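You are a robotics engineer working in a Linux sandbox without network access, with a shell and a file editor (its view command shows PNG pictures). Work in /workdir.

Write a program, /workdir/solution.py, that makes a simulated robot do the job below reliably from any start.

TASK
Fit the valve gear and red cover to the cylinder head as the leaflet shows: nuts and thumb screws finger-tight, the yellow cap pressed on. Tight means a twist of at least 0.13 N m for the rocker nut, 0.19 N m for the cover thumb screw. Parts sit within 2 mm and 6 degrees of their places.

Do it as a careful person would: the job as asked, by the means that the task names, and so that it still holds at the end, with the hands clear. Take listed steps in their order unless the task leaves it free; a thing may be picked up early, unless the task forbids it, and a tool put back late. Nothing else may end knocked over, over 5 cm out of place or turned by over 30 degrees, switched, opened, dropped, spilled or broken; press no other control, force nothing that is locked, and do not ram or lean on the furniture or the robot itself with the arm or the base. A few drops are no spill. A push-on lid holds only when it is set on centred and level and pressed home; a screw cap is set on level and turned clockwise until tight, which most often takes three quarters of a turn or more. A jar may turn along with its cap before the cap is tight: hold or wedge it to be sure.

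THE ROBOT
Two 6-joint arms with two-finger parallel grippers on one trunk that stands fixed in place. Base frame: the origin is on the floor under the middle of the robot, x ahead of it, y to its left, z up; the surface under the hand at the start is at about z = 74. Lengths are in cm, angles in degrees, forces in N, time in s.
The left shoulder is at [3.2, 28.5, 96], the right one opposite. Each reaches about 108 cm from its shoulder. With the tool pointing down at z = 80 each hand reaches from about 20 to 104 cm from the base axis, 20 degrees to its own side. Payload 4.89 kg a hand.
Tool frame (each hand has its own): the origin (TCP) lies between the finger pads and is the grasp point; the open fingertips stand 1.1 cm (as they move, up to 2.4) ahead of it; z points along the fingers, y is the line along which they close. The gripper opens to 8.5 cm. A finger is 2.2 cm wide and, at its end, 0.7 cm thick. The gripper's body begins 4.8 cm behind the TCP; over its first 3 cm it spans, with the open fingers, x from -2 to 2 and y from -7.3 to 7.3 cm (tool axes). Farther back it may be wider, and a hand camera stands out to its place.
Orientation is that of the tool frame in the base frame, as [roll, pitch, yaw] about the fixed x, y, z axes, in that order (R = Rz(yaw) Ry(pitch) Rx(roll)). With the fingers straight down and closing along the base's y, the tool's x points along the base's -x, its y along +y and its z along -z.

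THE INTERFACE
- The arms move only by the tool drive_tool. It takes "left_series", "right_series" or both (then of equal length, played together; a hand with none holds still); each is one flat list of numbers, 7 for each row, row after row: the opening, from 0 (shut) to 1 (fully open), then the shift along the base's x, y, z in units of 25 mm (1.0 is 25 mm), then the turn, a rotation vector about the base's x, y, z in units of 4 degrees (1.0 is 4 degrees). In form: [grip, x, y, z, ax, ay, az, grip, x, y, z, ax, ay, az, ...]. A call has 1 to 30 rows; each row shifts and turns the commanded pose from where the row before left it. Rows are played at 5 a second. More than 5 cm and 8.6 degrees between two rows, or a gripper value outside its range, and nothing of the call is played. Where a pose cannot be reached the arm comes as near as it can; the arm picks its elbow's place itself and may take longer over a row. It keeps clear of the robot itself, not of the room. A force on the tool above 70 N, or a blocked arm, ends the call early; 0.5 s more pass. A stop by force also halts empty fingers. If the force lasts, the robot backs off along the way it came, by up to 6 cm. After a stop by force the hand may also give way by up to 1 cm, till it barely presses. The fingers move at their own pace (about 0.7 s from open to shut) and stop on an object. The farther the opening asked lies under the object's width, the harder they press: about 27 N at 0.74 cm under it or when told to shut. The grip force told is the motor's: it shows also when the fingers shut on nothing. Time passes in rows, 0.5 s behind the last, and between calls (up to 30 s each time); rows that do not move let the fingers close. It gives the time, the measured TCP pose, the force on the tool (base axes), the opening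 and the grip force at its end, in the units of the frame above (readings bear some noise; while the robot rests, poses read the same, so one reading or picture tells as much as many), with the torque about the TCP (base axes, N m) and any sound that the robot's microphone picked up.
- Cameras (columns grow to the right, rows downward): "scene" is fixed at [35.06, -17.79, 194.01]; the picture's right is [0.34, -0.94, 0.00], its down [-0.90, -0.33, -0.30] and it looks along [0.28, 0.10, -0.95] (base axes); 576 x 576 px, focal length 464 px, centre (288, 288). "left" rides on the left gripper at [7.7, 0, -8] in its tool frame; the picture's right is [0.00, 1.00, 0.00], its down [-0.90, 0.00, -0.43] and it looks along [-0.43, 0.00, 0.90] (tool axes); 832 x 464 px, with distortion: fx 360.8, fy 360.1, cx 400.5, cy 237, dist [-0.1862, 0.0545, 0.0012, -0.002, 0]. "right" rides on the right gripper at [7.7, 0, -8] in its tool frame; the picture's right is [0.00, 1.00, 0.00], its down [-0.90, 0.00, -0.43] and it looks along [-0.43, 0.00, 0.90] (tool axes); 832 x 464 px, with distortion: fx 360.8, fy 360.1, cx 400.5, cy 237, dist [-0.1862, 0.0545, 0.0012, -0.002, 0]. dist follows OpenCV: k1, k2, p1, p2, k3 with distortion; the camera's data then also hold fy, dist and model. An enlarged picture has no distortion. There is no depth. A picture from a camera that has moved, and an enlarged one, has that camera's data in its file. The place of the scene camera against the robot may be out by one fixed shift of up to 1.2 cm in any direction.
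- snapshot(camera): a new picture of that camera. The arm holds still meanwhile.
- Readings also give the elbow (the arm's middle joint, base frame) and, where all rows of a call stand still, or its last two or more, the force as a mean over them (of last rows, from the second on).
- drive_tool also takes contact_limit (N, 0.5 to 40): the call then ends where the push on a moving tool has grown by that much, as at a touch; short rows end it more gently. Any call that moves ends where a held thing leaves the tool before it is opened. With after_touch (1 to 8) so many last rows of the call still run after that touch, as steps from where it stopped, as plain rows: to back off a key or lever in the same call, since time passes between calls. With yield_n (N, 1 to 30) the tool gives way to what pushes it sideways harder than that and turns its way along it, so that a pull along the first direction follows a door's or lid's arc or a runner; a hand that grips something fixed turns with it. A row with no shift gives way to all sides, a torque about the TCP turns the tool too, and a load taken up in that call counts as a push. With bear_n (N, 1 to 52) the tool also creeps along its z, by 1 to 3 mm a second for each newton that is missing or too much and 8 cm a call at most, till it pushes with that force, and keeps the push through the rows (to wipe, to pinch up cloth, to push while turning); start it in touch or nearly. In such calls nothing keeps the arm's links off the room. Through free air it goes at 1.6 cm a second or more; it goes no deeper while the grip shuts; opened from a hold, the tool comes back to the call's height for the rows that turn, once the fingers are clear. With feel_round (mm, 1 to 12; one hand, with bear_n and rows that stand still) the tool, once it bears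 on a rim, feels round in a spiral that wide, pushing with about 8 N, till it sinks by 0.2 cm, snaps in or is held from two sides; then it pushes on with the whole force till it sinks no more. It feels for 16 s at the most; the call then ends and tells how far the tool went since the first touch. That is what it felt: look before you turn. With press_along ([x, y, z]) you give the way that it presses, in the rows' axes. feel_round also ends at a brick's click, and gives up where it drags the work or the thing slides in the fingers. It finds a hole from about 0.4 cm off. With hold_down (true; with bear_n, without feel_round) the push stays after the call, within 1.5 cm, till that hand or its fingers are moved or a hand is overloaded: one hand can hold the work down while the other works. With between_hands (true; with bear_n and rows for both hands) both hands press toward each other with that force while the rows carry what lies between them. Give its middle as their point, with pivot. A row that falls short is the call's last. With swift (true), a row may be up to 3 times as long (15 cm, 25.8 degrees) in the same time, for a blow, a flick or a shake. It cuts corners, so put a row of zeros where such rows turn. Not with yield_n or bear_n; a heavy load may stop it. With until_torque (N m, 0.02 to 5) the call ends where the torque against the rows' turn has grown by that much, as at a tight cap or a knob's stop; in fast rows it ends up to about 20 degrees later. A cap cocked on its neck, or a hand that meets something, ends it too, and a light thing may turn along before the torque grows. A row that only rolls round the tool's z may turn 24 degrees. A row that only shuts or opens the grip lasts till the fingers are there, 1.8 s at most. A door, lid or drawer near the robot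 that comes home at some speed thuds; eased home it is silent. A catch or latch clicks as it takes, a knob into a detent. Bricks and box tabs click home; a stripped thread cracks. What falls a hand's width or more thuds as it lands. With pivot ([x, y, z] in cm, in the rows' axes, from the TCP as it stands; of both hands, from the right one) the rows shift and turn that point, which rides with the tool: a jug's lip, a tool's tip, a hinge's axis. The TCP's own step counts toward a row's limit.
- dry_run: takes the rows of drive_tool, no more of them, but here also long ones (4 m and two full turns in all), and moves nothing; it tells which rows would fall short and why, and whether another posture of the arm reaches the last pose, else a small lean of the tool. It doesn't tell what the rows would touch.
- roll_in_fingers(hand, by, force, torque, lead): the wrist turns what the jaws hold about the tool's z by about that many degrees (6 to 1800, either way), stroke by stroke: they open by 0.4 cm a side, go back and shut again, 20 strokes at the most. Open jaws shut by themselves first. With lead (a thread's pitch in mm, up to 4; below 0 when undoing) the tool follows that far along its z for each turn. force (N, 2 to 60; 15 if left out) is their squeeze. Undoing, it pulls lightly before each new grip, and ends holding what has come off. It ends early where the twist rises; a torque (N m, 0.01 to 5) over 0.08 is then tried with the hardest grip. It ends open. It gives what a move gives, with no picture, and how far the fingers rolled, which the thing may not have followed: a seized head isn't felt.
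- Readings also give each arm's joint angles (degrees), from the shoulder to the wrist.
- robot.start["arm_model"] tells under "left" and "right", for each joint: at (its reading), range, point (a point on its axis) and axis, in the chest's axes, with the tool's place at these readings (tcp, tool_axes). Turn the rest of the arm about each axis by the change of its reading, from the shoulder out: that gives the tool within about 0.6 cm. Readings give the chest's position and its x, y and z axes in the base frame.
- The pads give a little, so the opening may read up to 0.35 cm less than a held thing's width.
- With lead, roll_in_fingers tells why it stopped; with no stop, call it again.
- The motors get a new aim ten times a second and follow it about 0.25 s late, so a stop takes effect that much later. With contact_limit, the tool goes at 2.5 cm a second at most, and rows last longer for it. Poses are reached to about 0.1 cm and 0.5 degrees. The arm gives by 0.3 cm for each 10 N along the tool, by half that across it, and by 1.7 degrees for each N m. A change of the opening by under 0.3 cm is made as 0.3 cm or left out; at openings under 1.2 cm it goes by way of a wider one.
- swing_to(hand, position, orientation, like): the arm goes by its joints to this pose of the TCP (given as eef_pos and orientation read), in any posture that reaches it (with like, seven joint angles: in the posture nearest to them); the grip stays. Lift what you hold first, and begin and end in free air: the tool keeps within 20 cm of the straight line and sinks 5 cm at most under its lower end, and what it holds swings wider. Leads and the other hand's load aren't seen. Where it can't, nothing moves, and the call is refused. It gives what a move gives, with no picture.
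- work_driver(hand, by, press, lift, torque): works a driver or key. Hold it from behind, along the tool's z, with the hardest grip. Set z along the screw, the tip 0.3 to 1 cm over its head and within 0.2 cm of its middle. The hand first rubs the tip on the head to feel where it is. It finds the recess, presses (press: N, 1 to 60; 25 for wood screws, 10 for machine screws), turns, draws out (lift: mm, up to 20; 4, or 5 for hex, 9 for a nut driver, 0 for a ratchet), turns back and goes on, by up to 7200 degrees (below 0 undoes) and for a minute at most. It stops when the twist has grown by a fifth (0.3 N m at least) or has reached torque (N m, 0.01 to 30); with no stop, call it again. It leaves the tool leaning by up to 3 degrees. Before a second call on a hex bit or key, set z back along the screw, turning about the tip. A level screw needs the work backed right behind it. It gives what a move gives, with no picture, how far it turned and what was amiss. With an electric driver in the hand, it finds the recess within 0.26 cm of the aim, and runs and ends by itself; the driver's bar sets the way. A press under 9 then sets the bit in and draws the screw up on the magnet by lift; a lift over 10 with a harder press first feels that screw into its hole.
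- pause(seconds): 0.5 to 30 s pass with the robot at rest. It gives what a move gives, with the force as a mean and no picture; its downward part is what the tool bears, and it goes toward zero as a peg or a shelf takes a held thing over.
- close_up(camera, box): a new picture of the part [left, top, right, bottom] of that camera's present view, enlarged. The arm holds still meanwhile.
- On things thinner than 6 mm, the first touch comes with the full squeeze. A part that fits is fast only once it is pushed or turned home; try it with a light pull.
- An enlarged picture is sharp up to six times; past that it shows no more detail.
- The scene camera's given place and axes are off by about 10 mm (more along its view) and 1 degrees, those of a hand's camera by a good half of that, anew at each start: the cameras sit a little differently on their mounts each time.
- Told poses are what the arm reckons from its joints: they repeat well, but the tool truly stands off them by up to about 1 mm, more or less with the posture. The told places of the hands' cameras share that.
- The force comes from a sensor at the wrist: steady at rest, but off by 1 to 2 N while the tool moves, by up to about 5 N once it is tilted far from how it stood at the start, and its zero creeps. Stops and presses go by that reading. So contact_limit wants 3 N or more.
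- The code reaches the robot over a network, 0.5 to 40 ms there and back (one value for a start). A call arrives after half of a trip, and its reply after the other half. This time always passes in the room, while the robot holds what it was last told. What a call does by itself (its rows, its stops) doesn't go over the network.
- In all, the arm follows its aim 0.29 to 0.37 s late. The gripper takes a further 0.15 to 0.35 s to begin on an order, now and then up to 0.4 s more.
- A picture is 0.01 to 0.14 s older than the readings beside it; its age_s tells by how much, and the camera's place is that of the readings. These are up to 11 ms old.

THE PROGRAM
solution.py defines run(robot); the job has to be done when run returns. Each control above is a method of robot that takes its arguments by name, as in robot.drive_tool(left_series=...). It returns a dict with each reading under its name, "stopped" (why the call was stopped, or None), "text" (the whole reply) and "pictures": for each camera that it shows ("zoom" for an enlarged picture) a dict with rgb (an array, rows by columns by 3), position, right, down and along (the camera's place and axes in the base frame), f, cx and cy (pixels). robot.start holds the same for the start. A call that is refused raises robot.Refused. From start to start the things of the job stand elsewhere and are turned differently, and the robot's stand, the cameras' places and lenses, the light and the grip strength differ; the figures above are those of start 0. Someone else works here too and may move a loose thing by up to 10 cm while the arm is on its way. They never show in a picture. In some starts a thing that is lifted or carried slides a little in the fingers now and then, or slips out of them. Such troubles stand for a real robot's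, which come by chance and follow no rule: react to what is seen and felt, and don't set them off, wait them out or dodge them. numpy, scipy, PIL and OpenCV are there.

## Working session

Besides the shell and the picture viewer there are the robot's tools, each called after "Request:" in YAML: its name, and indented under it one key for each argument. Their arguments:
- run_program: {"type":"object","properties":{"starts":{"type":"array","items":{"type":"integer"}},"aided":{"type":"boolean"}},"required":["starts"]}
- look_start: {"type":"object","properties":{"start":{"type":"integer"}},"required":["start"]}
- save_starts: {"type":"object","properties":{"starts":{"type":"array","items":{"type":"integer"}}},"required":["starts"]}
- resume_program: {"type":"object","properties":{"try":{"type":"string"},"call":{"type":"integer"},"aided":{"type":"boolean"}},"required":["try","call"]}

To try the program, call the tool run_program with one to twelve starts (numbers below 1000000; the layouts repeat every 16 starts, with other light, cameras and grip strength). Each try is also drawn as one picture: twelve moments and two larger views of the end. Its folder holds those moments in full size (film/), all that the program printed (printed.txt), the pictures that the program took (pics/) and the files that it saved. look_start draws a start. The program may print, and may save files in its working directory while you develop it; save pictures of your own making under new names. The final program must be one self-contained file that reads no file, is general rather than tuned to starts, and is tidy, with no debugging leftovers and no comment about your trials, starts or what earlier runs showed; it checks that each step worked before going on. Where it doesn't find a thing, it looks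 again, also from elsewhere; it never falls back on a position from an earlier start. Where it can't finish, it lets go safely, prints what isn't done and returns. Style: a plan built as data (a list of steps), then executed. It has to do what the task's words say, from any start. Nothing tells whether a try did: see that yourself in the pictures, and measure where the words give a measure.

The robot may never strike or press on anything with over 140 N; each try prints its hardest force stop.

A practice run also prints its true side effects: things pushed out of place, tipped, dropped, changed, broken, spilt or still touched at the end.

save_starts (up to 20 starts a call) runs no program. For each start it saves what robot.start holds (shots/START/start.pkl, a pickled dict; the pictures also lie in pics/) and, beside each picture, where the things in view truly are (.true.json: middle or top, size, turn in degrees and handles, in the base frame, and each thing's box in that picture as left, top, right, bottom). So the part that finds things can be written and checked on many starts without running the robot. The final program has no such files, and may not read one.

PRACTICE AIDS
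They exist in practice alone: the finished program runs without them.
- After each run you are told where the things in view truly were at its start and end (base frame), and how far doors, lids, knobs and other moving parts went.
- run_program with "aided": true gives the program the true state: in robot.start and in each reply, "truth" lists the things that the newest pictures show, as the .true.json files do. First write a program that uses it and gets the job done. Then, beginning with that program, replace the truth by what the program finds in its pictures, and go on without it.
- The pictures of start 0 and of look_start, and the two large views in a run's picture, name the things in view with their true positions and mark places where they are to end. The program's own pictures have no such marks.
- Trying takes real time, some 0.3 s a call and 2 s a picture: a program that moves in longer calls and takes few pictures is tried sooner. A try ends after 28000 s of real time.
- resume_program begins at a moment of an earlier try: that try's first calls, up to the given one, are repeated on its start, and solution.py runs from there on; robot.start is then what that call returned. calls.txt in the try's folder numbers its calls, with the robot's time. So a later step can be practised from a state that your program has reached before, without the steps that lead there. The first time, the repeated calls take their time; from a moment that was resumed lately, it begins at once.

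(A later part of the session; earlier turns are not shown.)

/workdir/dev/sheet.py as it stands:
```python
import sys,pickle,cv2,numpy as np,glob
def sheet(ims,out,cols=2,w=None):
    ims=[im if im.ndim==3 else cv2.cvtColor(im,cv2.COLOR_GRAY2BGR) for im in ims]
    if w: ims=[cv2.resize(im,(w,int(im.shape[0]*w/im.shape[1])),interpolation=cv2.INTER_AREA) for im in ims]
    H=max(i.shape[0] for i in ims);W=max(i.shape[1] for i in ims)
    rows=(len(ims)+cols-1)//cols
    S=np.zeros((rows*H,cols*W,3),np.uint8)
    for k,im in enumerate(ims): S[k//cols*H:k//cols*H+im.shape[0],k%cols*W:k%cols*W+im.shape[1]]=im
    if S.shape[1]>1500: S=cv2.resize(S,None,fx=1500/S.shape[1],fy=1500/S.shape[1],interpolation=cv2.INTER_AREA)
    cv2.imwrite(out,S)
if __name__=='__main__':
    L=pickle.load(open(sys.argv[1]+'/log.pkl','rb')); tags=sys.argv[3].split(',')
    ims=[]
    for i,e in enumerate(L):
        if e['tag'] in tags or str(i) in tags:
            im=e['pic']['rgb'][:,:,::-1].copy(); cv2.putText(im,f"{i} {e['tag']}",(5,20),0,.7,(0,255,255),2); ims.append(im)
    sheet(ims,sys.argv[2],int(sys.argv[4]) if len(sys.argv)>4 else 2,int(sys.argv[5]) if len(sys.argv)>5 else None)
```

```bash
cd /workdir; cat src/30_vision.py src/40_arm.py
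```

```text
# ---------------------------------------------------------------- seeing
# Places and directions in a picture are complex numbers, column + i row.

class View:
    """An undistorted picture from a hand's camera."""

    def __init__(self, picture, arm):
        self.arm, self.rgb = arm, np.asarray(picture["rgb"])
        self.f, self.centre = picture["f"], complex(picture["cx"], picture["cy"])
        axes = Rotation.from_matrix(np.c_[picture["right"], picture["down"], picture["along"]])
        self.tool = Pose(arm.pose.p, axes.as_matrix() @ CAMERA.R.T)
        self.cache = {}
        self.depths = np.zeros(np.array(self.rgb.shape[:2]) // 2, np.float32)    # only what is nearer counts
        self.depths[2:-2, 2:-2] = np.inf
        self.hide(Thing(fingers(round(arm.opening, 1)), self.tool), 0.08)

    def hide(self, thing, margin):
        """Leave a thing, and all that is behind it, out of account."""
        rows, columns = self.depths.shape
        for corners, normals, offsets in thing.moved(self.camera.inverse() @ thing.pose).solids:
            if corners[:, 2].max() > 1:
                around = (corners[:, None] + margin * BALL).reshape(-1, 3)
                places = (self.f * around[:, :2] / np.maximum(around[:, 2:], 0.1) + (self.centre.real, self.centre.imag)) / 2
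                (left, top), (right, bottom) = np.clip([places.min(0), places.max(0) + 2], 0, (columns, rows)).astype(int)
                pixels = 2 * (np.arange(left, right) + 1j * np.arange(top, bottom)[:, None]) + 0.5 + 0.5j - self.centre
                rays = np.dstack([pixels.real / self.f, pixels.imag / self.f, np.ones(pixels.shape)])
                patch = self.depths[top:bottom, left:right]
                np.minimum(patch, entry(np.zeros(3), rays, normals, offsets - margin), out=patch)

    def without(self, things, margin=0.25):
        view = copy(self)
        view.depths = self.depths.copy()
        for thing in things:
            view.hide(thing, margin)
        return view

    @property
    def camera(self):
        return self.tool @ self.arm.mount

    def project(self, points):
        """Where points lie in the picture, and whether they show there."""
        x, y, depth = np.moveaxis(self.camera.inverse() @ points, -1, 0)
        places = self.f * (x + 1j * y) / np.maximum(depth, 1) + self.centre
        return places, (depth > 1) & (depth < lookup(self.depths, places / 2))

    def trace(self, edges, axes, origins, camera=None):
        """Places, normals and visibility of a shape's edges, a row for each origin; and px per cm."""
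        camera = (camera or self.camera).inverse()
        edges = edges.astype(np.float32)
        points, tangents, face, wall = (edges[:, k:k + 3] @ (camera.R @ axes).T.astype(np.float32) for k in (0, 3, 6, 9))
        origins = (camera @ origins).astype(np.float32)
        x, y, depth = (origins[:, k, None] + points[:, k] for k in range(3))
        depth = np.maximum(depth, 1)
        rays = (x + 1j * y) / depth
        along = tangents[:, 0] + 1j * tangents[:, 1] - rays * tangents[:, 2]
        length = np.abs(along) + 1e-9
        normals = along / length * np.exp(1j * (edges[:, 13] - np.pi / 2)).astype(np.complex64)
        scale = np.float32(self.f) / depth
        places = np.float32(self.f) * rays + np.complex64(self.centre) + edges[:, 12] * scale * normals
        facing = np.minimum(*(origins @ normal.T + (points * normal).sum(1) for normal in (face, wall))) < 0
        return places, normals, facing & (length > 0.15) & (depth < lookup(self.depths, places / 2)), scale

    def level(self, pixels):
        """The picture shrunk by about so many pixels: the factor, its log colours, its edge directions."""
        shrink = 2 ** (max(0, round(2 * np.log2(pixels))) / 2)
        if shrink not in self.cache:
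            small = cv2.resize(self.rgb, None, fx=1 / shrink, fy=1 / shrink, interpolation=cv2.INTER_AREA)
            logs = np.log(cv2.GaussianBlur(small.astype(np.float32), (0, 0), 0.7) + 25)
            slope = cv2.Scharr(logs, -1, 1, 0, scale=1 / 32) + 1j * cv2.Scharr(logs, -1, 0, 1, scale=1 / 32)
            doubled, strength = (slope ** 2).mean(2), (np.abs(slope) ** 2).mean(2)
            real, imag, strength = (cv2.GaussianBlur(part, (0, 0), 0.8) for part in (doubled.real, doubled.imag, strength))
            self.cache[shrink] = logs, (real + 1j * imag) / (strength + 0.025 ** 2)
        return shrink, *self.cache[shrink]

    def chroma(self):
        """Red and blue against green, as logarithms."""
        logs = np.log(cv2.GaussianBlur(self.rgb.astype(np.float32), (0, 0), max(1, self.f / 800)) + 5)
        return logs[..., ::2] - logs[..., 1:2]

    def mat_chroma(self):
        """The commonest colour on the bench in front of the robot."""
        places, shown = self.project(grid(span(45, 80, 0.5), span(-35, 35, 0.5), [TABLE]))
        counts, *bins = np.histogram2d(*lookup(self.chroma(), places[shown]).T, bins=[np.arange(-0.6, 0.6, 0.01)] * 2)
        peak = np.unravel_index(cv2.GaussianBlur(counts, (0, 0), 3).argmax(), counts.shape)
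        return np.array([axis[index] + 0.005 for axis, index in zip(bins, peak)])

    def tints(self, points):
        """The tint that shows at each point, judged against the colour of the mat; 0 where it is hidden."""
        if "tints" not in self.cache:
            red, blue = (self.chroma() - self.arm.mat).transpose(2, 0, 1)
            kinds = [(red > 0.6) & (blue > -0.3), red - blue > 0.38, (blue > 0.35) | (red < -0.3), red + 0.5 * blue > 0.1]
            tints = np.select(kinds, [RED, WARM, OTHER, GREY], MAT).astype(np.uint8)
            green = cv2.GaussianBlur(self.rgb[..., 1], (0, 0), max(1, self.f / 800))
            tints[(tints == GREY) & (green < 0.7 * np.median(green))] |= DARK
            tints[(tints <= GREY) & (green > 205)] = GREY | WARM    # glaring steel or brass looks white
            self.cache["tints"] = tints
        places, shown = self.project(points)
        return lookup(self.cache["tints"], places) * shown

    def edge_offsets(self, places, normals, reach):
        """How far along each normal the best edge lies within reach pixels, and how clear it is."""
        shrink, logs, _ = self.level(reach / 5)
        steps = np.arange(-np.ceil(reach / shrink) - 1, np.ceil(reach / shrink) + 1.1, 0.5)
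        probes = ((places + 0.5 + 0.5j) / shrink - 0.5 - 0.5j)[:, None] + steps * normals[:, None]
        profile = sum(cv2.remap(logs, strip.real.astype(np.float32), strip.imag.astype(np.float32),
                                cv2.INTER_LINEAR, borderMode=cv2.BORDER_REPLICATE)
                      for strip in (probes + 1j * side * normals[:, None] for side in (-2, 0, 2))) / 3
        slope = np.linalg.norm(np.diff(np.exp(profile / 2), axis=1), axis=2)
        slope, steps = slope[:, 1:] + slope[:, :-1], steps[1:-1]
        before, here, after = slope[:, :-2], slope[:, 1:-1], slope[:, 2:]
        merit = here * ((here >= before) & (here > after)) * np.exp(-(steps[1:-1] * shrink / reach) ** 2)
        best = np.arange(len(places)), merit.argmax(1)
        vertex = 0.25 * (before - after)[best] / np.minimum((before - 2 * here + after)[best], -1e-6)
        return (steps[1:-1][best[1]] + np.clip(vertex, -0.5, 0.5)) * shrink, np.clip(merit[best] / 0.5, 0, 1) ** 2


def lookup(image, places):
    rows = np.clip(places.imag + 0.5, 0, image.shape[0] - 1).astype(np.int32)
    columns = np.clip(places.real + 0.5, 0, image.shape[1] - 1).astype(np.int32)
    return image[rows, columns]


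def match(views, shape, turns, spots, blur):
    """How well a shape agrees with the views, for each turn with its mark at each spot.

    Gives the agreement of the edges and that of the worst matched tint, both from 0 to 1.
    """
    sums = np.zeros((2, 1 + len(shape.tints), len(turns), len(spots)))
    for view in views:
        shown = np.any([view.project(spots + 0.6 * shape.radius * side)[1] for side in (0 * X, X, Y, -X, -Y)], 0)
        if not shown.any():
            continue
        depth = np.median((view.camera.inverse() @ spots[shown])[:, 2])
        shrink, _, directions = view.level(blur * view.f / max(depth, 1) / 1.2)
        for chunk, (k, axes) in product(np.array_split(np.flatnonzero(shown), 1 + shown.sum() // 1500), enumerate(turns)):
            origins = spots[chunk] - shape.mark * axes[:, 2]
            places, normals, visible, _ = view.trace(shape.edges, axes, origins)
            found = lookup(directions, (places + 0.5 + 0.5j) / shrink - 0.5 - 0.5j)
            sums[:, 0, k, chunk] += ((found * normals.conj() ** 2).real * visible).sum(1), visible.sum(1)
            for row, (tint, probes) in enumerate(shape.tints.items(), 1):
                seen = view.tints(origins[:, None] + probes @ axes.T)
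                sums[:, row, k, chunk] += (seen & tint > 0).sum(1), (seen > 0).sum(1)
    return sums[0, 0] / np.maximum(sums[1, 0], 0.4 * len(shape.edges)), (sums[0, 1:] / np.maximum(sums[1, 1:], 1)).min(0)


def refine(views, thing, spread, reaches, frame=np.eye(3), mount_spread=(0,) * 6):
    """Fit a thing to the edges in the views; reaches (cm) are the searches from coarse to fine.

    The spread (3 shifts and 3 turns about its mark, in the axes of the frame) says how far it
    may lie from its present pose. With a mount_spread the camera's mount is fitted too, and kept.
    """
    spread = np.r_[spread, mount_spread]
    free, state = np.flatnonzero(spread), np.zeros(12)

    def placed(values):
        return thing.pose.turned(turn(frame @ values[3:6]), thing.point).shifted(frame @ values[:3])

    def traced(values):
        pose, remount = placed(values), Pose(values[6:9], turn(values[9:]))
        return [[part[0] for part in view.trace(thing.shape.edges, pose.R, pose.p[None], view.camera @ remount)]
                for view in views]

    for reach in reaches:
        here, nudged = traced(state), [traced(state + 0.02 * np.eye(12)[k]) for k in free]
        slopes, offsets, weights, widths = [], [], [], []
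        for index, (view, (places, normals, visible, scale)) in enumerate(zip(views, here)):
            if not visible.any():
                continue
            places, normals, scale = places[visible], normals[visible], scale[visible]
            pixels = max(reach * scale.mean(), 2.0)
            offset, weight = view.edge_offsets(places, normals, pixels)
            moves = np.array([other[index][0][visible] - places for other in nudged]) / 0.02
            slopes.append(((moves * normals.conj()).real / scale).T)
            offsets.append(offset / scale)
            weights.append(weight / (0.025 ** 2 + (0.6 / scale) ** 2) / np.sqrt(len(places)))
            widths.append(pixels / scale)
        if not slopes:
            break
        slopes, offsets, weights, widths = map(np.concatenate, (slopes, offsets, weights, widths))
        change = np.zeros(len(free))
        for share in (1, 0.5, 0.33, 0.33):
            trust = weights / (1 + ((offsets - slopes @ change) / (share * widths)) ** 2) ** 2
            change = np.linalg.solve(slopes.T @ (slopes * trust[:, None]) + np.diag(spread[free] ** -2.0),
                                     slopes.T @ (trust * offsets) - state[free] / spread[free] ** 2)
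        state[free] += change
    views[0].arm.mount @= Pose(state[6:9], turn(state[9:]))
    return thing.moved(placed(state))


def sketch(shape, count):
    """The shape with at most so many edge samples."""
    return replace(shape, edges=shape.edges[np.unique(np.linspace(0, len(shape.edges) - 1, count).astype(int))])


def yaw_step(shape, step):
    """The turn that moves the shape's ends by about one step."""
    return min(15, np.degrees(1.3 * step / shape.radius))


def best_poses(views, shape, turns, spots, step, most):
    """The best few matches among the turns and spots, well apart from each other."""
    edges, tints = match(views, sketch(shape, 90), turns, spots, 0.6 * step)
    scores = edges * (0.3 + 0.7 * tints)
    best, found = scores.max(0), []
    for _ in range(most):
        index = best.argmax()
        axes = turns[scores[:, index].argmax()]
        found.append(Thing(shape, Pose(spots[index] - shape.mark * axes[:, 2], axes), best[index]))
        best[np.linalg.norm(spots - spots[index], axis=1) < 3.5 * step] = -1
    return found


def tint_share(views, tint, points):
    """The share of the views of each point that show this tint there; nan where there is none."""
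    seen = np.array([view.tints(points) for view in views])
    with np.errstate(invalid="ignore"):
        return (seen & tint > 0).sum(0) / (seen > 0).sum(0)


def search(views, shape, rest, area, step, most, allowed=None):
    """The best few matches for a shape that lies in one way somewhere in an area of the table."""
    (axes, height), (xs, ys) = rest, (span(*ends, step) for ends in area)
    spots = grid(xs, ys, [TABLE + height])
    shares = np.nan_to_num(tint_share(views, next(iter(shape.tints)), spots)).reshape(len(xs), len(ys))
    spots = spots[gaussian_filter(shares, 1.8).ravel() > 0.27]
    if allowed:
        spots = spots[allowed(spots)]
    limit = min(shape.swing, shape.symmetry / 2 if abs(axes[2, 2]) > 0.99 else 180)
    turns = [turn(yaw * Z) @ axes for yaw in span(-limit, limit, yaw_step(shape, step))]
    return best_poses(views, shape, turns, spots, step, most) if len(spots) else []


def home_in(views, thing, step, finest, width=3, heights=(0,)):
    """Better a match on ever finer grids around it."""
    while step >= finest:
        turns = [turn(k * yaw_step(thing.shape, step) * Z) @ thing.pose.R for k in range(-2, 3)]
        if not thing.shape.symmetry and abs(thing.pose.axis[2]) > 0.99:
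            turns = [thing.pose.R]
        offsets = step * np.arange(-width, width + 1)
        thing = best_poses(views, thing.shape, turns, thing.point + grid(offsets, offsets, heights), step, 1)[0]
        step, width, heights = step / 2, 3, np.divide(heights, 2)
    return thing


def fit_mount(views, head):
    """Fit the camera's mount and the head's pose to where each view by itself puts the head."""
    arm, marks, sightings = views[0].arm, box((-6, 6), (-12, 12), (0, 3)), []
    for view in views:
        own = home_in([view], head, 0.4, 0.2, 10, (-1.2, 0, 1.2))
        own = refine([view], own, (1, 1, 1, 2, 2, 2), (0.4, 0.3, 0.2, 0.1))
        if judge([view], own)[0] > 0.4:
            sightings.append((view, view.project(own.pose @ marks)[0]))
    if len(sightings) < 5:
        return False

    def misfit(values):
        arm.mount = CAMERA @ Pose(values[:3], turn(values[3:6]))
        head.pose = Pose(values[6:9], turn(values[9] * Z))
        errors = [(view.project(head.pose @ marks)[0] - places) * 250 / view.f for view, places in sightings]
        return np.r_[np.concatenate(errors).view(float), values[:6]]

    misfit(least_squares(misfit, np.r_[np.zeros(6), head.pose.p, head.pose.yaw], loss="soft_l1").x)
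    head.pose = refine(views, head, (1, 1, 1, 0, 0, 2), (0.2, 0.1, 0.06, 0.04, 0.04), mount_spread=(1,) * 6).pose
    return np.median([judge([view], head)[0] for view in views]) > 0.55


def judge(views, thing, blur=0.05):
    """How well a thing's edges and tints agree with the views."""
    return [part[0, 0] for part in match(views, thing.shape, [thing.pose.R], thing.point[None], blur)]


# ---------------------------------------------------------------- the arms

CAMERA = Pose((7.7, 0, -8), turn(-25.5 * Y) @ turn(90 * Z))     # as mounted, in the tool frame
PICTURE = np.array([832, 464])
FULL_OPENING = 8.5


class Arm:
    """One arm with its gripper and its camera."""

    TOOL, WRIST, OFFSET, REACH = 24.2, 10.0, 13.4, 81.3

    def __init__(self, robot, side):
        self.robot, self.side = robot, side
        self.sign = 1 if side == "left" else -1
        chest = Pose(robot.start["chest position"], np.array(robot.start["chest axes"]).T)
        self.shoulder = chest @ robot.start["arm_model"][side]["point"][0]
        self.mount = CAMERA
        self.mat = None                 # the mat's colour in this camera
        self.read(robot.start, retake=True)
        self.asked = min(self.opening, FULL_OPENING)
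        self.load = None                # what the hand holds, placed in the tool frame
        self.pinch = None               # where it holds that

    @property
    def held(self):
        """The load, placed in the base frame."""
        return self.load.moved(self.pose @ self.load.pose)

    def read(self, reply, retake=False):
        """Note the readings of a reply; retake if the call has chosen its own last pose."""
        turned = Rotation.from_euler("xyz", reply[self.side + "_orientation"], degrees=True)
        self.pose = Pose(reply[self.side + "_eef_pos"], turned.as_matrix())
        self.opening = reply[self.side + "_grip_width"]
        self.stopped = reply["stopped"] or ""
        self.heard = reply["text"].partition("heard:")[2].partition("\n")[0]
        retake = retake or np.linalg.norm(turn_vector(self.pose.R @ self.aim.R.T)) > 0.6
        self.aim = self.pose if retake else Pose(self.pose.p, self.aim.R)

    # ---- kinematics

    def wrist(self, p, axis):
        """The centres of the three wrist joints, from the tool back, for a TCP and a tool axis."""
        last = p - self.TOOL * axis
        x, y, _ = last - self.shoulder
        heading = np.arctan2(y, x) + self.sign * np.arcsin(min(1, self.OFFSET / np.hypot(x, y)))
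        across = np.array([-np.sin(heading), np.cos(heading), 0])
        middle = last - self.WRIST * unit(np.cross(axis, across))
        return last, middle, middle + self.sign * self.OFFSET * across

    def roll(self, pose):
        """The angle of the last joint."""
        last, middle, _ = self.wrist(pose.p, pose.axis)
        x, y, _ = (last - middle) @ pose.R
        return np.degrees(np.arctan2(-y, -x))

    def rolled(self, p, axis, roll):
        """The pose with this TCP, tool axis and angle of the last joint."""
        last, middle, _ = self.wrist(p, axis)
        x = turn(-roll * axis) @ unit(middle - last)
        return Pose(p, np.c_[x, np.cross(axis, x), axis])

    def slack(self, pose):
        """How much farther the arm could stretch; below 0 if it cannot take this pose."""
        _, middle, first = self.wrist(pose.p, pose.axis)
        if abs(self.roll(pose)) > 170 or abs(unit(first - middle) @ pose.axis) > 0.92:
            return -1.0
        stretch = np.linalg.norm(first - self.shoulder)
        return min(self.REACH - stretch, stretch - 20)

    def body(self, pose, skin_points):
        """Points all over the gripper and the wrist."""
        return np.vstack([pose @ skin_points] + [joint + 7 * BALL for joint in self.wrist(pose.p, pose.axis)])

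    def between(self, a, b, step):
        """Poses along the straight way from a to b that keep the last joint within its range."""
        rolls = np.array([self.roll(a), self.roll(b)])
        swing = np.hypot(rolls[1] - rolls[0], angle_between(a.axis, b.axis))
        swing = max(swing, np.linalg.norm(turn_vector(b.R @ a.R.T)))
        distance = np.linalg.norm(b.p - a.p)
        count = max(1, int(np.ceil(max(distance / step, (swing + min(swing, 1.5 * distance)) / 7.5))))
        shares = np.arange(1, count + 1) / count
        if swing < 1:
            return [Pose(a.p + share * (b.p - a.p), b.R) for share in shares]
        return [self.rolled(a.p + share * (b.p - a.p), unit(a.axis + share * (b.axis - a.axis)),
                            rolls @ (1 - share, share)) for share in shares]

    # ---- motion

    def drive(self, poses, **options):
        """Go through the poses, one a row. Tells whether the arm got to the end."""
        for first in range(0, len(poses), 30):
            rows, before = [], self.aim if first == 0 else poses[first - 1]
            for pose in poses[first:first + 30]:
                rows += [self.asked / FULL_OPENING, *(pose.p - before.p) / 2.5, *turn_vector(pose.R @ before.R.T) / 4]
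                before = pose
            reply = self.robot.drive_tool(**{self.side + "_series": [float(value) for value in rows]}, **options)
            self.aim = before
            self.read(reply, retake=bool(reply["stopped"]) or "bear_n" in options)
            if self.load and self.opening < 0.55 * self.pinch.width or "left the tool" in self.stopped:
                dropped, self.load = self.load, None
                raise Trouble(f"the {dropped.shape.name if dropped else 'load'} slipped out of the {self.side} hand")
            if self.stopped:
                return False
        return True

    def move(self, goal, step=4.0, rest=0, **options):
        """Go straight to a pose, step cm a row, and stand still there for some rows."""
        goal = Pose(self.aim.p + np.round(goal.p - self.aim.p, 1), goal.R)
        return self.drive(self.between(self.aim, goal, step) + [goal] * rest, **options)

    def go(self, goal, step=4.0, rest=2, **options):
        """Move through free air."""
        if not self.move(goal, step, rest, **options) or np.linalg.norm(self.pose.p - goal.p) > 1:
            raise Trouble(f"the {self.side} arm did not get through: {self.stopped}")

    def trim(self, goal):
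        """Take out what is left of the hand's distance from a pose."""
        for _ in range(3):
            if np.abs(goal.p - self.pose.p)[:2].max() > 0.06 or np.linalg.norm(turn_vector(goal.R @ self.aim.R.T)) > 0.4:
                self.go(goal, 1.0)

    def feel_down(self, height, step=0.2):
        """Lower the TCP toward a height; tells whether the hand or its load touched something."""
        return not self.move(self.aim.raised(height - self.aim.p[2]), step, contact_limit=5)

    def bear(self, force, seconds, **options):
        """Press straight down, and ease off again. Gives what was heard."""
        self.drive([self.aim] * round(5 * seconds), bear_n=force, press_along=[0.0, 0.0, -1.0], **options)
        heard = self.heard
        self.move(self.aim.raised(0.6 + 0.04 * force), 0.4, rest=3)
        return heard

    def set_opening(self, opening):
        self.asked = float(np.clip(opening, 0, FULL_OPENING))
        self.drive([self.aim])

    def close_on(self, pinch):
        """Shut the fingers, and open them again if they have not met something of the right width."""
        self.pinch = pinch
        self.set_opening(0)
        found = abs(self.opening - pinch.width) < 0.35
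        if not found:
            self.set_opening(max(self.opening + 0.9, pinch.opening))
        return found

    def roll_by(self, angle, **options):
        """Turn what is between the fingers, stroke by stroke. Gives how far they rolled."""
        reply = self.robot.roll_in_fingers(hand=self.side, by=angle, **options)
        self.read(reply, retake=True)
        self.asked = self.opening
        return reply["fingers rolled"]

    # ---- camera

    def aimed(self, point, distance, axes):
        """The pose with these tool axes from which the camera sees the point, clear of the fingers."""
        sight = (Pose(R=axes) @ self.mount) @ (distance * unit(Z - 0.15 * Y))
        return Pose(point - sight, axes)

    def look(self, point=None, size=None):
        """A picture of so many cm around a point, or of all that the camera sees above the fingers."""
        corners = np.array([90, 0, 710, 346])
        if point is not None:
            x, y, depth = (self.pose @ self.mount).inverse() @ point
            square = (x * x + y * y) / depth ** 2
            centre = 360.5 * np.array([x, y]) / depth * (1 - 0.186 * square + 0.0545 * square ** 2) + (400.5, 237)
            half = PICTURE / 2 * np.clip(360.5 * size / depth / PICTURE[1], 1 / 6, 1)
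            centre = np.clip(centre, half, PICTURE - half)
            corners = np.r_[centre - half, centre + half]
        reply = self.robot.close_up(camera=self.side, box=[float(value) for value in corners])
        return View(reply["pictures"]["zoom"], self)

    def look_at(self, thing, margin=1.5):
        low, high = thing.corners.min(0), thing.corners.max(0)
        return self.look((low + high) / 2, np.linalg.norm(high - low) + 2 * margin)
```

```bash
cd /workdir; cat src/50_bench.py src/60_robot.py src/70_planning.py; cat dev/dbg.py
```

```text
# ---------------------------------------------------------------- what stands on the bench

AREA = np.array([(28, 110), (-70, 70)])
CELLS = grid(*(span(*ends, 1) for ends in AREA), [TABLE])
STOCK = {LEAFLET: 1, COVER: 1, BLOCK: 1, PUSHROD: 4, CAP: 1, ROCKER: 4, SCREW: 2, COLLAR: 4, NUT: 4}


def blobs(cells, width):
    """The outlines (x, y) of those patches of marked cells that are at least so wide."""
    marked = cells.reshape(1 + np.ptp(AREA, axis=1)).astype(np.uint8)
    opened = cv2.morphologyEx(marked, cv2.MORPH_OPEN, np.ones((width, width)))
    outlines = cv2.findContours(opened, cv2.RETR_EXTERNAL, cv2.CHAIN_APPROX_SIMPLE)[0]
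    return [(outline[:, 0, ::-1] + AREA[:, 0]).astype(np.float32) for outline in outlines]


def likeness(views, thing):
    """About 1 for a thing that is there, under 0.6 for one that is not."""
    edges, tints = judge(views, thing, 0.1)
    return edges / thing.shape.fair * min(1, 1.6 * tints)


def settle(views, thing, step, width=3):
    """Fit a rough match closely, and score it."""
    thing = home_in(views, thing, step, 0.06, width)
    spread = (0.3, 0.3, 0, 0, 0, 5) if thing.upright or len(views) == 1 else (0.3, 0.3, 0.05, 2, 2, 5)
    thing = refine(views, thing, spread, (0.2, 0.12, 0.08))
    return replace(thing, score=likeness(views, thing))


class Bench:
    """What is known of the bench: its outline, and the things on it."""

    def __init__(self):
        self.head = None
        self.things = []
        self.outline = None
        self.doubted = []               # finds that did not bear a closer look, or could not be got at

    def others(self, *without):
        return [thing for thing in self.things if thing not in without]

    def obstacles(self, *without):
        return Obstacles(self.others(*without))

    def loose(self, shape):
        return [thing for thing in self.things if thing.shape is shape and not thing.seat]

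    def lacking(self, shape):
        return STOCK[shape] - sum(thing.shape is shape for thing in self.things)

    @property
    def work(self):
        """What the next part goes onto: the head, or the cover once that is on."""
        return next((thing for thing in self.things if thing.shape is COVER and thing.seat), self.head)

    def place_work(self, pose):
        self.head.pose = pose
        for thing in self.things:
            if thing.seat:
                thing.pose = pose @ thing.seat

    def inside(self, points):
        """How far points lie within the outline of the mat."""
        return -(points[:, :2] @ self.outline[:, :2].T + self.outline[:, 2]).max(1)

    def discover(self, views, shapes):
        """Add the lacking things of these shapes that the views show, trying their usual rests first."""
        bare, guesses = [view.without(self.things) for view in views], []
        ranks = max(len(shape.rests) for shape in shapes)
        for rank in range(ranks):
            obstacles = self.obstacles()
            for shape in shapes:
                if self.lacking(shape) and rank < len(shape.rests):
                    step = np.clip(shape.radius / 18, 0.25, 0.9)
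                    guesses += [settle(bare, guess, step / 2) for guess in search(
                        bare, shape, shape.rests[rank], AREA, step, 2 * self.lacking(shape) + 3,
                        lambda spots: (self.inside(spots) > 0) & (obstacles.gaps(spots) > 0))]
            for guess in sorted(guesses, key=lambda thing: self.doubt(thing) - thing.score):
                sure = guess.score - self.doubt(guess) > (0.8 if rank < ranks - 1 else 0.3) and guess.score > 0.62
                if sure and self.lacking(guess.shape) and likeness(bare, guess) > 0.6:
                    self.things.append(guess)
                    bare = [view.without([guess]) for view in bare]

    def doubt(self, thing):
        """How much to doubt a find: it has failed before, doubles another, lies oddly, leans on nothing."""
        failed = any(old.shape is thing.shape and np.linalg.norm(old.point - thing.point) < 2 for old in self.doubted)
        double = any(np.linalg.norm(old.point - thing.point) < 0.85 * pinch.width
                     for old in self.loose(thing.shape) for pinch in thing.shape.pinches[:1])
        odd = abs(thing.pose.axis[2] - thing.shape.rests[0][0][2, 2]) > 0.12
        gap = Obstacles(other for other in self.things if other.shape.tints).gaps(thing.corners).min()
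        return 0.3 * failed + double + odd * (0.15 if abs(gap) < 0.8 else 0.65)

    def discover_rods(self, views):
        """Add the pushrods that stand in the holes of their block."""
        rods = [Thing(PUSHROD, block.pose @ Pose((0, y, 0.6))) for block in self.loose(BLOCK) for y in BLOCK_HOLES]
        for rod in rods:
            rod.score = judge(views, rod, 0.1)[0]
        rods.sort(key=lambda rod: -rod.score)
        self.things += [rod for rod in rods[:self.lacking(PUSHROD)] if rod.score > 0.19]

    def add_clutter(self, views, width, height, apart):
        """Note as boxes whatever else covers the mat, so far apart from known things and their shadows."""
        covered = tint_share([view.without(self.things) for view in views], MAT, CELLS) < 0.3
        for outline in blobs(covered & (self.inside(CELLS) > 1) & (self.obstacles().gaps(CELLS, 9) > apart), width):
            centre, size, yaw = cv2.minAreaRect(outline)
            solid = box(*((-side / 2 - 0.5, side / 2 + 0.5) for side in size), (0, height))
            self.things.append(Thing(Shape("clutter", None, [solid], {}), Pose((*centre, TABLE), turn(yaw * Z))))

    def take_stock(self, views):
        """Find all that is not yet fitted anew, the big things first."""
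        self.things = [thing for thing in self.things if thing.seat or thing.shape in (HEAD, LEAFLET)]
        mat = np.vstack(blobs(tint_share(views, MAT, CELLS) > 0.5, 7))
        self.outline = ConvexHull(cv2.boxPoints(cv2.minAreaRect(mat))).equations
        for shape in (LEAFLET, COVER, BLOCK):
            self.discover(views, [shape])
        self.discover_rods(views)
        self.add_clutter(views, 5, 14, 1)
        self.discover(views, [CAP, ROCKER, SCREW, COLLAR, NUT, PUSHROD])
        self.add_clutter(views, 1, 2, 3)


# ---------------------------------------------------------------- moving about and looking round

OVERVIEWS = ((54, 24, -25), (54, 5, 0), (44, 14, 0), (64, 14, -10))          # x, y and yaw, for the left arm
CALIBRATION_VIEWS = (                                                        # yaw, tilt, distance, sideways
    (0, 0, 34, 0), (0, 0, 28, 10), (0, -25, 26, 0), (0, 0, 26, -10), (35, 10, 28, 0), (80, -15, 26, 7), (125, 0, 24, 0),
    (60, 20, 30, -7), (0, 0, 21, 0), (-45, 20, 24, 0), (-90, 0, 34, -8), (-135, -10, 26, 5), (-175, 0, 22, 0))
SURVEYS = (                                                                  # x, y, yaw, tilt, distance
    ((46, 12, 0, 15, 40), (46, 38, 0, 15, 40), (68, 38, 0, 15, 40), (68, 12, 0, 15, 40), (88, 12, 0, 8, 40), (88, 38, 0, 8, 40)),
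    ((46, 6, 20, 5, 34), (46, 32, -20, 5, 34), (64, 44, -40, 10, 34), (62, 16, 60, 15, 34), (76, 4, 30, 25, 34),
     (80, 26, -30, 20, 34), (92, 20, 0, 0, 40), (90, 44, 0, 0, 40)))


class Scout:
    """Moves the arms about the bench, clear of all that is known, and finds things."""

    def __init__(self, robot):
        self.robot = robot
        self.arms = [Arm(robot, "left"), Arm(robot, "right")]
        self.bench = Bench()
        self.surveys = 0

    # ---- travel

    def route(self, arm, goal, margin=1.5):
        """The lowest way up, across and down to the goal that keeps the hand and its load clear."""
        obstacles = self.bench.obstacles()
        points = gripper_skin(round(max(arm.opening, arm.asked), 1))
        if arm.load:
            points = np.vstack([points, arm.load.skin])

        def clear(a, b):
            for pose in arm.between(a, b, 2.0):
                body = arm.body(pose, points)
                if arm.slack(pose) < 0 or body[:, 2].min() < TABLE + margin or obstacles.gaps(body).min() < margin:
                    return False
            return True

        def climb(pose, height):
            """Straight up as far as the arm reaches, and the rest of the way toward the shoulder."""
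            top = pose
            while top.p[2] < height - 0.05 and arm.slack(top.raised(min(1, height - top.p[2]))) >= 0:
                top = top.raised(min(1, height - top.p[2]))
            inner = top.raised(height - top.p[2])
            for _ in range(20):
                if arm.slack(inner) < 0:
                    inner = inner.shifted(unit((arm.shoulder - inner.p) * (1, 1, 0)))
            return top, inner

        for extra in span(0, 30, 2):
            height = max(arm.aim.p[2], goal.p[2]) + extra
            stops = [*climb(arm.aim, height), *climb(goal, height)[::-1]]
            if all(clear(a, b) for a, b in zip(stops, stops[1:])):
                return stops
        raise Trouble(f"the {arm.side} arm finds no clear way")

    def travel(self, arm, goal):
        """Take a hand to a pose in free air. The other arm makes room first."""
        for other in self.arms:
            if other is not arm and np.linalg.norm(other.pose.p - self.parking(other).p) > 2:
                self.follow(other, self.parking(other))
        self.follow(arm, goal)

    def follow(self, arm, goal):
        for stop in self.route(arm, goal) + [goal]:
            if np.linalg.norm(stop.p - arm.aim.p) > 0.1 or not np.allclose(stop.R, arm.aim.R, atol=0.002):
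                arm.go(stop, step=3.0 if arm.load else 4.5)

    @staticmethod
    def parking(arm):
        return Pose((42, 56 * arm.sign, 110), pointing_down(0))

    def can_stand(self, arm, pose, margin=2.5):
        body = arm.body(pose, gripper_skin(FULL_OPENING))
        return arm.slack(pose) > 0.5 and self.bench.obstacles().gaps(body).min() > margin

    # ---- finding the head, and calibrating on it

    def find_head(self):
        for (x, y, yaw), arm in product(OVERVIEWS, self.arms):
            self.travel(arm, Pose((x, y * arm.sign, 114), pointing_down(yaw * arm.sign)))
            view = arm.look()
            arm.mat = view.mat_chroma()
            guesses = search([view], HEAD, HEAD.rests[0], ((45, 92), (-30, 30)), 0.6, 8)
            head = max((home_in([view], guess, 0.3, 0.15, 5) for guess in guesses), key=lambda thing: thing.score)
            head = refine([view], head, (1, 1, 0.7, 0, 0, 3), (0.4, 0.3, 0.2))
            if judge([view], head, 0.15)[0] > 0.45:
                self.bench.head = head
                self.bench.things.append(head)
                return
        raise Trouble("the cylinder head was not found")

    def calibrate(self, arm):
        """Find how the camera sits on the hand, from views of the head from all sides."""
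        head = self.bench.head
        for farther in (0, 4):
            arm.mount, views = CAMERA, []
            for yaw, tilt, distance, sideways in CALIBRATION_VIEWS:
                axes = pointing_down(yaw * arm.sign, tilt)
                pose = arm.aimed(head.point + Z + sideways * arm.sign * axes[:, 1], distance + farther, axes)
                if self.can_stand(arm, pose):
                    self.travel(arm, pose)
                    views.append(arm.look(head.point + Z, 17))
                    if arm.mat is None:
                        arm.mat = arm.look().mat_chroma()
            if views and fit_mount(views, head):
                return
        raise Trouble(f"the {arm.side} camera could not be calibrated")

    # ---- finding the parts

    def lookout(self, arm, point, yaw, tilt, distance):
        """A pose high over the bench from which the camera sees a point, leaning outward if need be."""
        for less in range(0, 60, 4):
            pose = arm.aimed(point, distance + less / 4, pointing_down(yaw, tilt - less))
            pose = pose.raised(max(0, (98 if self.bench.loose(LEAFLET) else 104) - pose.p[2]))
            if self.can_stand(arm, pose):
                return pose
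        return None

    def survey(self):
        """Look over the whole bench with both cameras, from other places than last time."""
        views = []
        for arm in sorted(self.arms, key=lambda arm: abs(arm.pose.p[1])):
            arm.set_opening(FULL_OPENING)
            for x, y, yaw, tilt, distance in SURVEYS[self.surveys % len(SURVEYS)]:
                if pose := self.lookout(arm, np.array([x, y * arm.sign, TABLE]), yaw * arm.sign, tilt, distance):
                    self.travel(arm, pose)
                    views.append(arm.look())
        self.surveys += 1
        self.bench.take_stock(views)

    def get_ready(self):
        """Find the head, calibrate both cameras on it, and find the parts."""
        self.find_head()
        for arm in self.arms:
            self.calibrate(arm)
        self.survey()
        if any(self.bench.lacking(shape) for shape in STOCK):
            self.survey()


# ---------------------------------------------------------------- choosing how to hold and place a thing

LOOK = 8.0          # the height over a grasp from which a thing is first looked at
HOVER = 0.3         # allows for the fingers' sweep as they open over the mat


def grasps(thing):
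    """Tool poses that pinch a thing as it lies and keep the fingertips off its support."""
    for pinch in thing.shape.pinches:
        point = thing.pose @ (pinch.height * Z)
        for closing in pinch.closings @ thing.pose.R.T:
            room = min(pinch.drop, point[2] - TABLE - 0.15 - (pinch.width / 2 + 1.1) * abs(closing[2]))
            for tilt in range(-48, 49, 8) if abs(closing[2]) < 0.6 else ():
                axis = turn(tilt * closing) @ unit(closing * closing[2] - Z)
                across = np.cross(closing, axis)
                for aside in (0, 0.35, 0.7, 0.9):           # toward the lower corner of the pads
                    depth = min(pinch.drop, (room - (1.1 - aside) * abs(across[2])) / -axis[2])
                    if depth > 0.5 * pinch.drop:
                        break
                if depth > 0.15:
                    back = finger_reach(pinch.width) - min(depth, pinch.past)
                    yield pinch, Pose(point + np.sign(across[2]) * aside * across - back * axis, np.c_[across, closing, axis])


def spins(shape, pose, step=15):
    """The poses in which a shape looks the same as in this one."""
    return [pose @ Pose(R=turn(angle * Z)) for angle in range(0, 360, shape.symmetry or step)]


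def hovering(shape, poses):
    return [goal.raised(HOVER) for pose in poses for goal in spins(shape, pose, 30)]


def lean(tool):
    return angle_between(tool.axis, -Z)


def strain(arm, tool):
    """How awkward a pose is for an arm; infinite if it cannot get there from above."""
    slack = min(arm.slack(tool), arm.slack(tool.raised(LOOK)))
    if slack < 0.7:
        return np.inf
    return (max(0, 1 - slack / 4) + (lean(tool) / 30) ** 2 + (tool.R[2, 1] / 0.25) ** 2 + (arm.roll(tool) / 130) ** 2
            + max(0, -arm.sign * tool.p[1] / 25) ** 2)


def crowding(arm, tool, opening, obstacles):
    """How near the hand comes to other things; infinite if it would touch them."""
    body = arm.body(tool, gripper_skin(opening))
    hand = body[len(gripper_skin(opening)) - len(HAND_SKIN):]
    gap = min(obstacles.gaps(body, 1.5).min(), obstacles.gaps(hand, 2.0).min() - 0.5, hand[:, 2].min() - TABLE - 0.8)
    return np.inf if gap < 0.1 or body[:, 2].min() < TABLE + 0.05 else 1.5 * (1 - gap / 1.5) ** 2


def best_placing(arm, load, pinch, goals, steepest, obstacles, bound=np.inf):
    """The cost and the goal that suit a load best; the goal is None if none costs under bound."""
    tools = [(goal @ load.inverse(), goal) for goal in goals]
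    best = None
    for cost, tool, goal in sorted(((strain(arm, tool), tool, goal) for tool, goal in tools if lean(tool) < steepest),
                                   key=lambda option: option[0]):
        if cost >= bound:
            break
        cost += crowding(arm, tool, pinch.opening, obstacles)
        if cost < bound:
            bound, best = cost, goal
    return bound, best


@dataclass
class Way:
    """A way to pick up a thing."""
    arm: Arm
    thing: Thing
    pinch: Pinch
    tool: Pose

    @property
    def load(self):
        """How the thing will sit in the closed fingers."""
        return self.tool.inverse() @ self.thing.pose @ Pose(R=turn(self.pinch.skew * Z))


def best_way(arms, thing, goals, steepest, obstacles, fitting):
    """The easiest way to take a thing so that it can be set down at one of the goals, or None.

    For fitting, a thing is held by its first pinch, with its foot in sight of the camera.
    """
    options = [(strain(arm, tool) + 1.0 * (pinch is not thing.shape.pinches[0]) + abs(pinch.skew) / 25, Way(arm, thing, pinch, tool))
               for (pinch, tool), arm in product(grasps(thing), arms)
               if not fitting or pinch is thing.shape.pinches[0] and (tool.inverse() @ thing.pose.p)[0] > -1.5]
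    bound, best = np.inf, None
    for cost, way in sorted(options, key=lambda option: option[0]):
        if cost >= bound:
            break
        load = way.load
        if all(lean(goal @ load.inverse()) >= steepest for goal in goals):
            continue
        cost += crowding(way.arm, way.tool, way.pinch.opening, obstacles)
        if cost < bound:
            eyes = [(way.tool.raised(height) @ way.arm.mount).p for height in (LOOK, 2)]
            cost += sum(2.0 for eye in eyes if not obstacles.in_sight(thing.point, eye))
            placing, goal = best_placing(way.arm, load, way.pinch, goals, steepest, obstacles, bound - cost)
            if goal:
                bound, best = cost + placing, way
    return best


def free_poses(bench, thing):
    """Poses in which a thing can be left on a roomy patch of the mat, within easy reach."""
    spots, obstacles = grid(span(40, 70, 2), span(-44, 44, 2), [TABLE]), bench.obstacles(thing)
    room = np.minimum(obstacles.gaps(spots, 16), bench.inside(spots))
    merit = np.minimum(room, 8 + 0.5 * thing.shape.radius) - 0.02 * np.linalg.norm(spots - thing.point, axis=1)
    (axes, height), poses = thing.shape.rests[0], []
    for _ in range(3):
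        spot = spots[merit.argmax()]
        merit[np.linalg.norm(spots - spot, axis=1) < 8] = -np.inf
        for yaw in range(0, 360, 30):
            turned = thing.moved(Pose(R=turn(yaw * Z) @ axes))
            middle = (turned.corners.min(0) + turned.corners.max(0)) / 2
            left = turned.moved(turned.pose.shifted(spot - np.r_[middle[:2], turned.point[2] - height]))
            if min(obstacles.gaps(left.skin).min(), bench.inside(left.corners).min()) > 1:
                poses.append(left.pose)
    return poses




# ---- debug wrapper (development only)
import pickle as _pk, time as _time, io as _io, base64 as _b64, sys as _sys
np.set_printoptions(precision=2,suppress=True,linewidth=200)
TAG=['']; NV=[0]; NC=[0]; RESUME=None; UNTIL=99; TRUTH=[None]
_SH={s.name:s for s in (HEAD,*STOCK)}
def _trace(*a):
    with open('trace.txt','a') as f: print(*a,file=f)
def _log(e):
    with open('log.pkl','ab') as f: _pk.dump(e,f)
_vinit=View.__init__
def _view(self,picture,arm):
    _vinit(self,picture,arm)
    who=[f.f_code.co_name for f in (_sys._getframe(k) for k in (2,3,4))]
    who=[w for w in who if w not in('look','look_at','_w')][0]
    _log(dict(tag=TAG[0]+who,side=arm.side,p=arm.pose.p,R=arm.pose.R,opening=arm.opening,mount=(arm.mount.p,arm.mount.R),mat=arm.mat,
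        pic={k:v for k,v in picture.items() if k!='rgb'},png=cv2.imencode('.png',self.rgb,[cv2.IMWRITE_PNG_COMPRESSION,1])[1]))
    self.index=NV[0]; NV[0]+=1; _trace('  view',self.index,who)
View.__init__=_view
_refine=refine
def refine(views,thing,*a,**k):
    out=_refine(views,thing,*a,**k); name=thing.shape.name; P=out.pose
    if len(views)==1 or _sys._getframe(2).f_code.co_name=='sight':
        with open('fits.pkl','ab') as f: _pk.dump((views[-1].index,name,P.p,P.R),f)
        if TAG[0]:
            _trace('    fit',name,P.p,'yaw %.1f axis'%P.yaw,P.axis,'moved',P.p-thing.pose.p,'edges %.2f'%judge(views,out,.1)[0])
    return out
_sl=sight_load
def sight_load(arm):
    a=arm.load; _sl(arm); b=arm.load; d=np.abs(a.corners-b.corners).max()
    _trace('    load',b.point,'shift',b.point-a.point,'turn',turn_vector(b.pose.R@a.pose.R.T).round(1))
    if d>.25: print('  slide',a.shape.name,NV[0]-1,b.point-a.point,turn_vector(b.pose.R@a.pose.R.T).round(1))
class _Proxy:
    def __init__(s,robot): s._r=robot; s.start=robot.start; s.Refused=robot.Refused
    def __getattr__(s,name):
        def call(**k):
            NC[0]+=1
            r=getattr(s._r,name)(**k)
            if r.get('truth'): TRUTH[0]=r['truth']
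            if name not in('close_up','snapshot'):
                side=k.get('hand') or ('left' if 'left_series' in k else 'right')
                rows=np.reshape(k.get(side+'_series',np.zeros(7)),(-1,7))
                _trace(NC[0],name[:5],side[0],len(rows),np.round(rows[:,1:4].sum(0)*2.5,2),{a:b for a,b in k.items() if 'series' not in a and a!='hand'} or '',
                    '->',r[side+'_eef_pos'],r[side+'_orientation'],'F',r[side+'_wrist_force'],'M',r[side+'_moment'],'w',r[side+'_grip_width'],(r['stopped'] or '')[:60],
                    *[l for l in r['text'].split('\n') if ':' in l and not l.startswith(('left','right','chest','time','stopped'))],'t',r['time_s'])
            return r
        return call
class _P(_pk.Pickler):
    def persistent_id(s,o):
        if isinstance(o,_Proxy): return 'robot'
        if isinstance(o,Shape) and _SH.get(o.name) is o: return o.name
        if isinstance(o,Step): return next(k for k,p in enumerate(PLAN) if p is o)
        if isinstance(o,Pinch): return next((sh.name,k) for sh in _SH.values() for k,p in enumerate(sh.pinches) if p is o)
        if isinstance(o,type) and globals().get(o.__name__) is o and o.__module__==Pose.__module__: return ('class',o.__name__,0)
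def _load(data,robot):
    class U(_pk.Unpickler):
        def persistent_load(s,i):
            if i=='robot': return robot
            if isinstance(i,int): return PLAN[i]
            if isinstance(i,tuple): return globals()[i[1]] if len(i)==3 else _SH[i[0]].pinches[i[1]]
            return _SH[i]
    return U(_io.BytesIO(data)).load()
def _save(fitter,k):
    with open(f'state_{k:02d}.pkl','wb') as f: _P(f,protocol=4).dump((fitter,k,NC[0]))
class _Done(BaseException): pass
_fit=Fitter.carry_out
def _w(self,step):
    k=next(i for i,s in enumerate(PLAN) if s is step); _save(self,k)
    if k>=UNTIL: raise _Done
    TAG[0]=f'{k}:'; _trace('==== step',k,step.shape.name,'call',NC[0]); print(f'[{k} c{NC[0]} v{NV[0]}]',end=' ')
    return _fit(self,step)
_sv=Scout.survey
def _survey(self):
    _sv(self); b=self.bench; print('(survey c%d v%d lacks %s)'%(NC[0],NV[0],' '.join(s.name for s in STOCK for _ in range(b.lacking(s)))),end=' ')
    _trace('   stock',*['\n      %s %s %s %.2f'%(t.shape.name,t.point,t.pose.axis if not t.upright else '',t.score) for t in b.things if t.shape.pinches and not t.seat])
    if TRUTH[0]: _trace('   truth',*['\n      %s'%({k:v for k,v in t.items() if k in ('name','centre','size','turn')},) for t in TRUTH[0]])
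Scout.survey=_survey
Fitter.carry_out=_w
_run=run
def run(robot):
    global Fitter
    robot=_Proxy(robot)
    try:
        if RESUME:
            fitter,k,NC[0]=_load(_b64.b64decode(RESUME),robot)
            _resume(fitter,k)
        else: _run(robot)
    except _Done: print('stopped for debugging at call',NC[0])
def _resume(fitter,k):
    for step in PLAN[k:]: fitter.carry_out(step)
    _save(fitter,len(PLAN))
    fitter.withdraw()
```

```bash
cd /workdir; ls; ls -d */022* 022* 2>/dev/null; cat dev/v.py; cat dev/off.py; cat rs.sh tr.sh; cat dev/q.py | head -50
```

```text
__pycache__
dev
mk.sh
pics
rs.sh
runs
shots
solution.py
src
start0
tr.sh
view
runs/022_start32
runs/022_start41
runs/022_start42
# v.py RUN idx... : sheet of views with the last fits drawn
from off import *
SH={s.name:s for s in (HEAD,LEAFLET,BLOCK,PUSHROD,ROCKER,COLLAR,NUT,COVER,SCREW,CAP)}
def fits(run):
    out={}
    with open(f'/workdir/runs/{run}/fits.pkl','rb') as f:
        while True:
            try: i,n,p,R=pickle.load(f)
            except EOFError: return out
            if n in SH: out.setdefault(i,{})[n]=Thing(SH[n],Pose(p,R))
def full(run): return run if os.path.isdir(f'/workdir/runs/{run}') else os.path.basename(glob.glob(f'/workdir/runs/{run}*')[0])
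if __name__=='__main__':
    run=full(sys.argv[1]); idx=[]
    for a in sys.argv[2:]:
        if a[0].isdigit(): idx+=list(range(int(a.split('-')[0]),int(a.split('-')[-1])+1))
    F=fits(run); ims=[]
    for v in run_views(run,idx=idx):
        im=show(v,[] if 'raw' in sys.argv else F.get(v.index,{}).values(),mask='mask' in sys.argv)
        if 'crop' in sys.argv:
            h,w=im.shape[:2]; im=np.ascontiguousarray(im[:,(w-h)//2:(w+h)//2]); cv2.putText(im,f'{v.index} {v.tag}',(5,h-10),0,.8,(0,255,255),2)
        ims.append(im)
    cols=next((int(a[1:]) for a in sys.argv if a[0]=='c' and a[1:].isdigit()),3)
    sheet(ims,'/workdir/view/a.png',cols)
import os,sys,glob,pickle,json,time,types
sys.path.insert(0,'/workdir/dev')
exec(''.join(open(f).read() for f in sorted(glob.glob('/workdir/src/[0-9]*.py'))))
from sheet import sheet
np.set_printoptions(precision=2,suppress=True,linewidth=200)
class Fake:
    def __init__(s,n): s.start=pickle.load(open(f'/workdir/shots/{n}/start.pkl','rb'))
def start_views(n):
    r=Fake(n); out=[]
    for side in('left','right'):
        A=Arm(r,side); p=dict(r.start['pictures'][side])
        K=np.array([[p['f'],0,p['cx']],[0,p['fy'],p['cy']],[0,0,1]]); K2=np.array([[400,0,416],[0,400,280],[0,0,1.]])
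        p['rgb']=cv2.undistort(p['rgb'],K,np.array(p['dist']),None,K2); p.update(f=400,cx=416,cy=280); out.append(View(p,A)); A.mat=out[-1].mat_chroma()
    return out
def records(run):
    with open(f'/workdir/runs/{run}/log.pkl','rb') as f:
        while True:
            try: yield pickle.load(f)
            except EOFError: return
def run_views(run,tags=None,idx=None):
    r=Fake(0); arms={s:Arm(r,s) for s in('left','right')}; out=[]
    for i,e in enumerate(records(run)):
        if (tags is None or any(e['tag'].startswith(t) for t in tags)) and (idx is None or i in idx):
            A=arms[e['side']]; A.pose=Pose(e['p'],e['R']); A.opening=e['opening']; A.mount=Pose(*e['mount']); A.mat=e['mat']
            v=View(dict(e['pic'],rgb=cv2.imdecode(e['png'],1)),A); v.tag=e['tag']; v.index=i; out.append(v)
    return out
def truth(n):
    seen={}
    for k in (n%16,n%16+16):
      for c in('scene','left','right'):
        for t in json.load(open(f'/workdir/shots/{k}/pics/000_{c}.true.json'))['things']: seen[(t['name'],tuple(t['centre']))]=t
    return list(seen.values())
def show(view,things=(),k=1,mask=False,label=None):
    im=cv2.resize(view.rgb[:,:,::-1],None,fx=k,fy=k,interpolation=cv2.INTER_CUBIC)
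    if mask: im[cv2.resize(np.minimum(view.depths,999),im.shape[1::-1])<900,0]=200
    for t in things:
        u,n,v,_=view.trace(t.shape.edges,t.pose.R,t.pose.p[None])
        for q in u[v]: cv2.circle(im,(int(((q.real+.5)*k-.5)*16),int(((q.imag+.5)*k-.5)*16)),14,(0,255,0),-1,cv2.LINE_AA,4)
    cv2.putText(im,label or f"{getattr(view,'index','')} {getattr(view,'tag','')}",(5,22),0,.8,(0,255,255),2)
    return im
#!/bin/bash
# rs.sh RUN STEP [UNTIL] [extra files]: build solution.py to resume at that step
cd /workdir; f=runs/$1/state_$(printf %02d $2).pkl
python - <<E > /tmp/resume.py
import base64
print('RESUME=%r'%base64.b64encode(open('$f','rb').read()).decode()); print('UNTIL=${3:-99}')
E
grep -h "==== step $2 " runs/$1/trace.txt || tail -1 runs/$1/printed.txt
./mk.sh dev/dbg.py /tmp/resume.py "${@:4}"
#!/bin/bash
# tr.sh RUN STEP : compact trace of a step
sed -n "/==== step $2 /,/==== step $(($2+1)) /p" /workdir/runs/$1/trace.txt | sed -e 's/ M \[[^]]*\]//' -e "s/{'contact_limit': \([0-9]*\)}/cl\1/" -e 's/stopped in row \([0-9]*\).*force on the tool.*/TOUCH\1/' -e 's/ t [0-9.]*$//' -e 's/drive //' -e 's/  */ /g' -e 's/, /,/g' | cut -c1-170
from off import *
TIP=replace(PUSHROD,edges=np.vstack([round_rim(0.4, span(0.5, 1.5, 0.25)),round_rim(0.4, [0.4], span(187, 353, 10))]))
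res=[]
for d in sorted(glob.glob('/workdir/runs/021_*')):
    run=os.path.basename(d)
    if run[-2:] in('43','47'): continue
    V=run_views(run,['0:sight_load'])[:3]; out=[]
    for v in V:
        pose=v.tool@Pose((0,0,finger_reach(.8)-.9+6.2),np.diag([1.,-1,-1])); t=Thing(PUSHROD,pose)
        sw=np.arange(-14,14.1,.7); turns=[turn(s*v.tool.R[:,1])@pose.R for s in sw]
        o=[]
        for blur in (.04,.08):
            sc=match([v],TIP,turns,t.point[None],blur)[0][:,0]; near=abs(sw)<2.2; far=abs(sw)>4
            o.append('%5.1f %.2f/%.2f'%(sw[sc.argmax()],sc[near].max(),sc[far].max()))
        out.append(' '.join(o))
    print(run[-2:],' | '.join(out))
```

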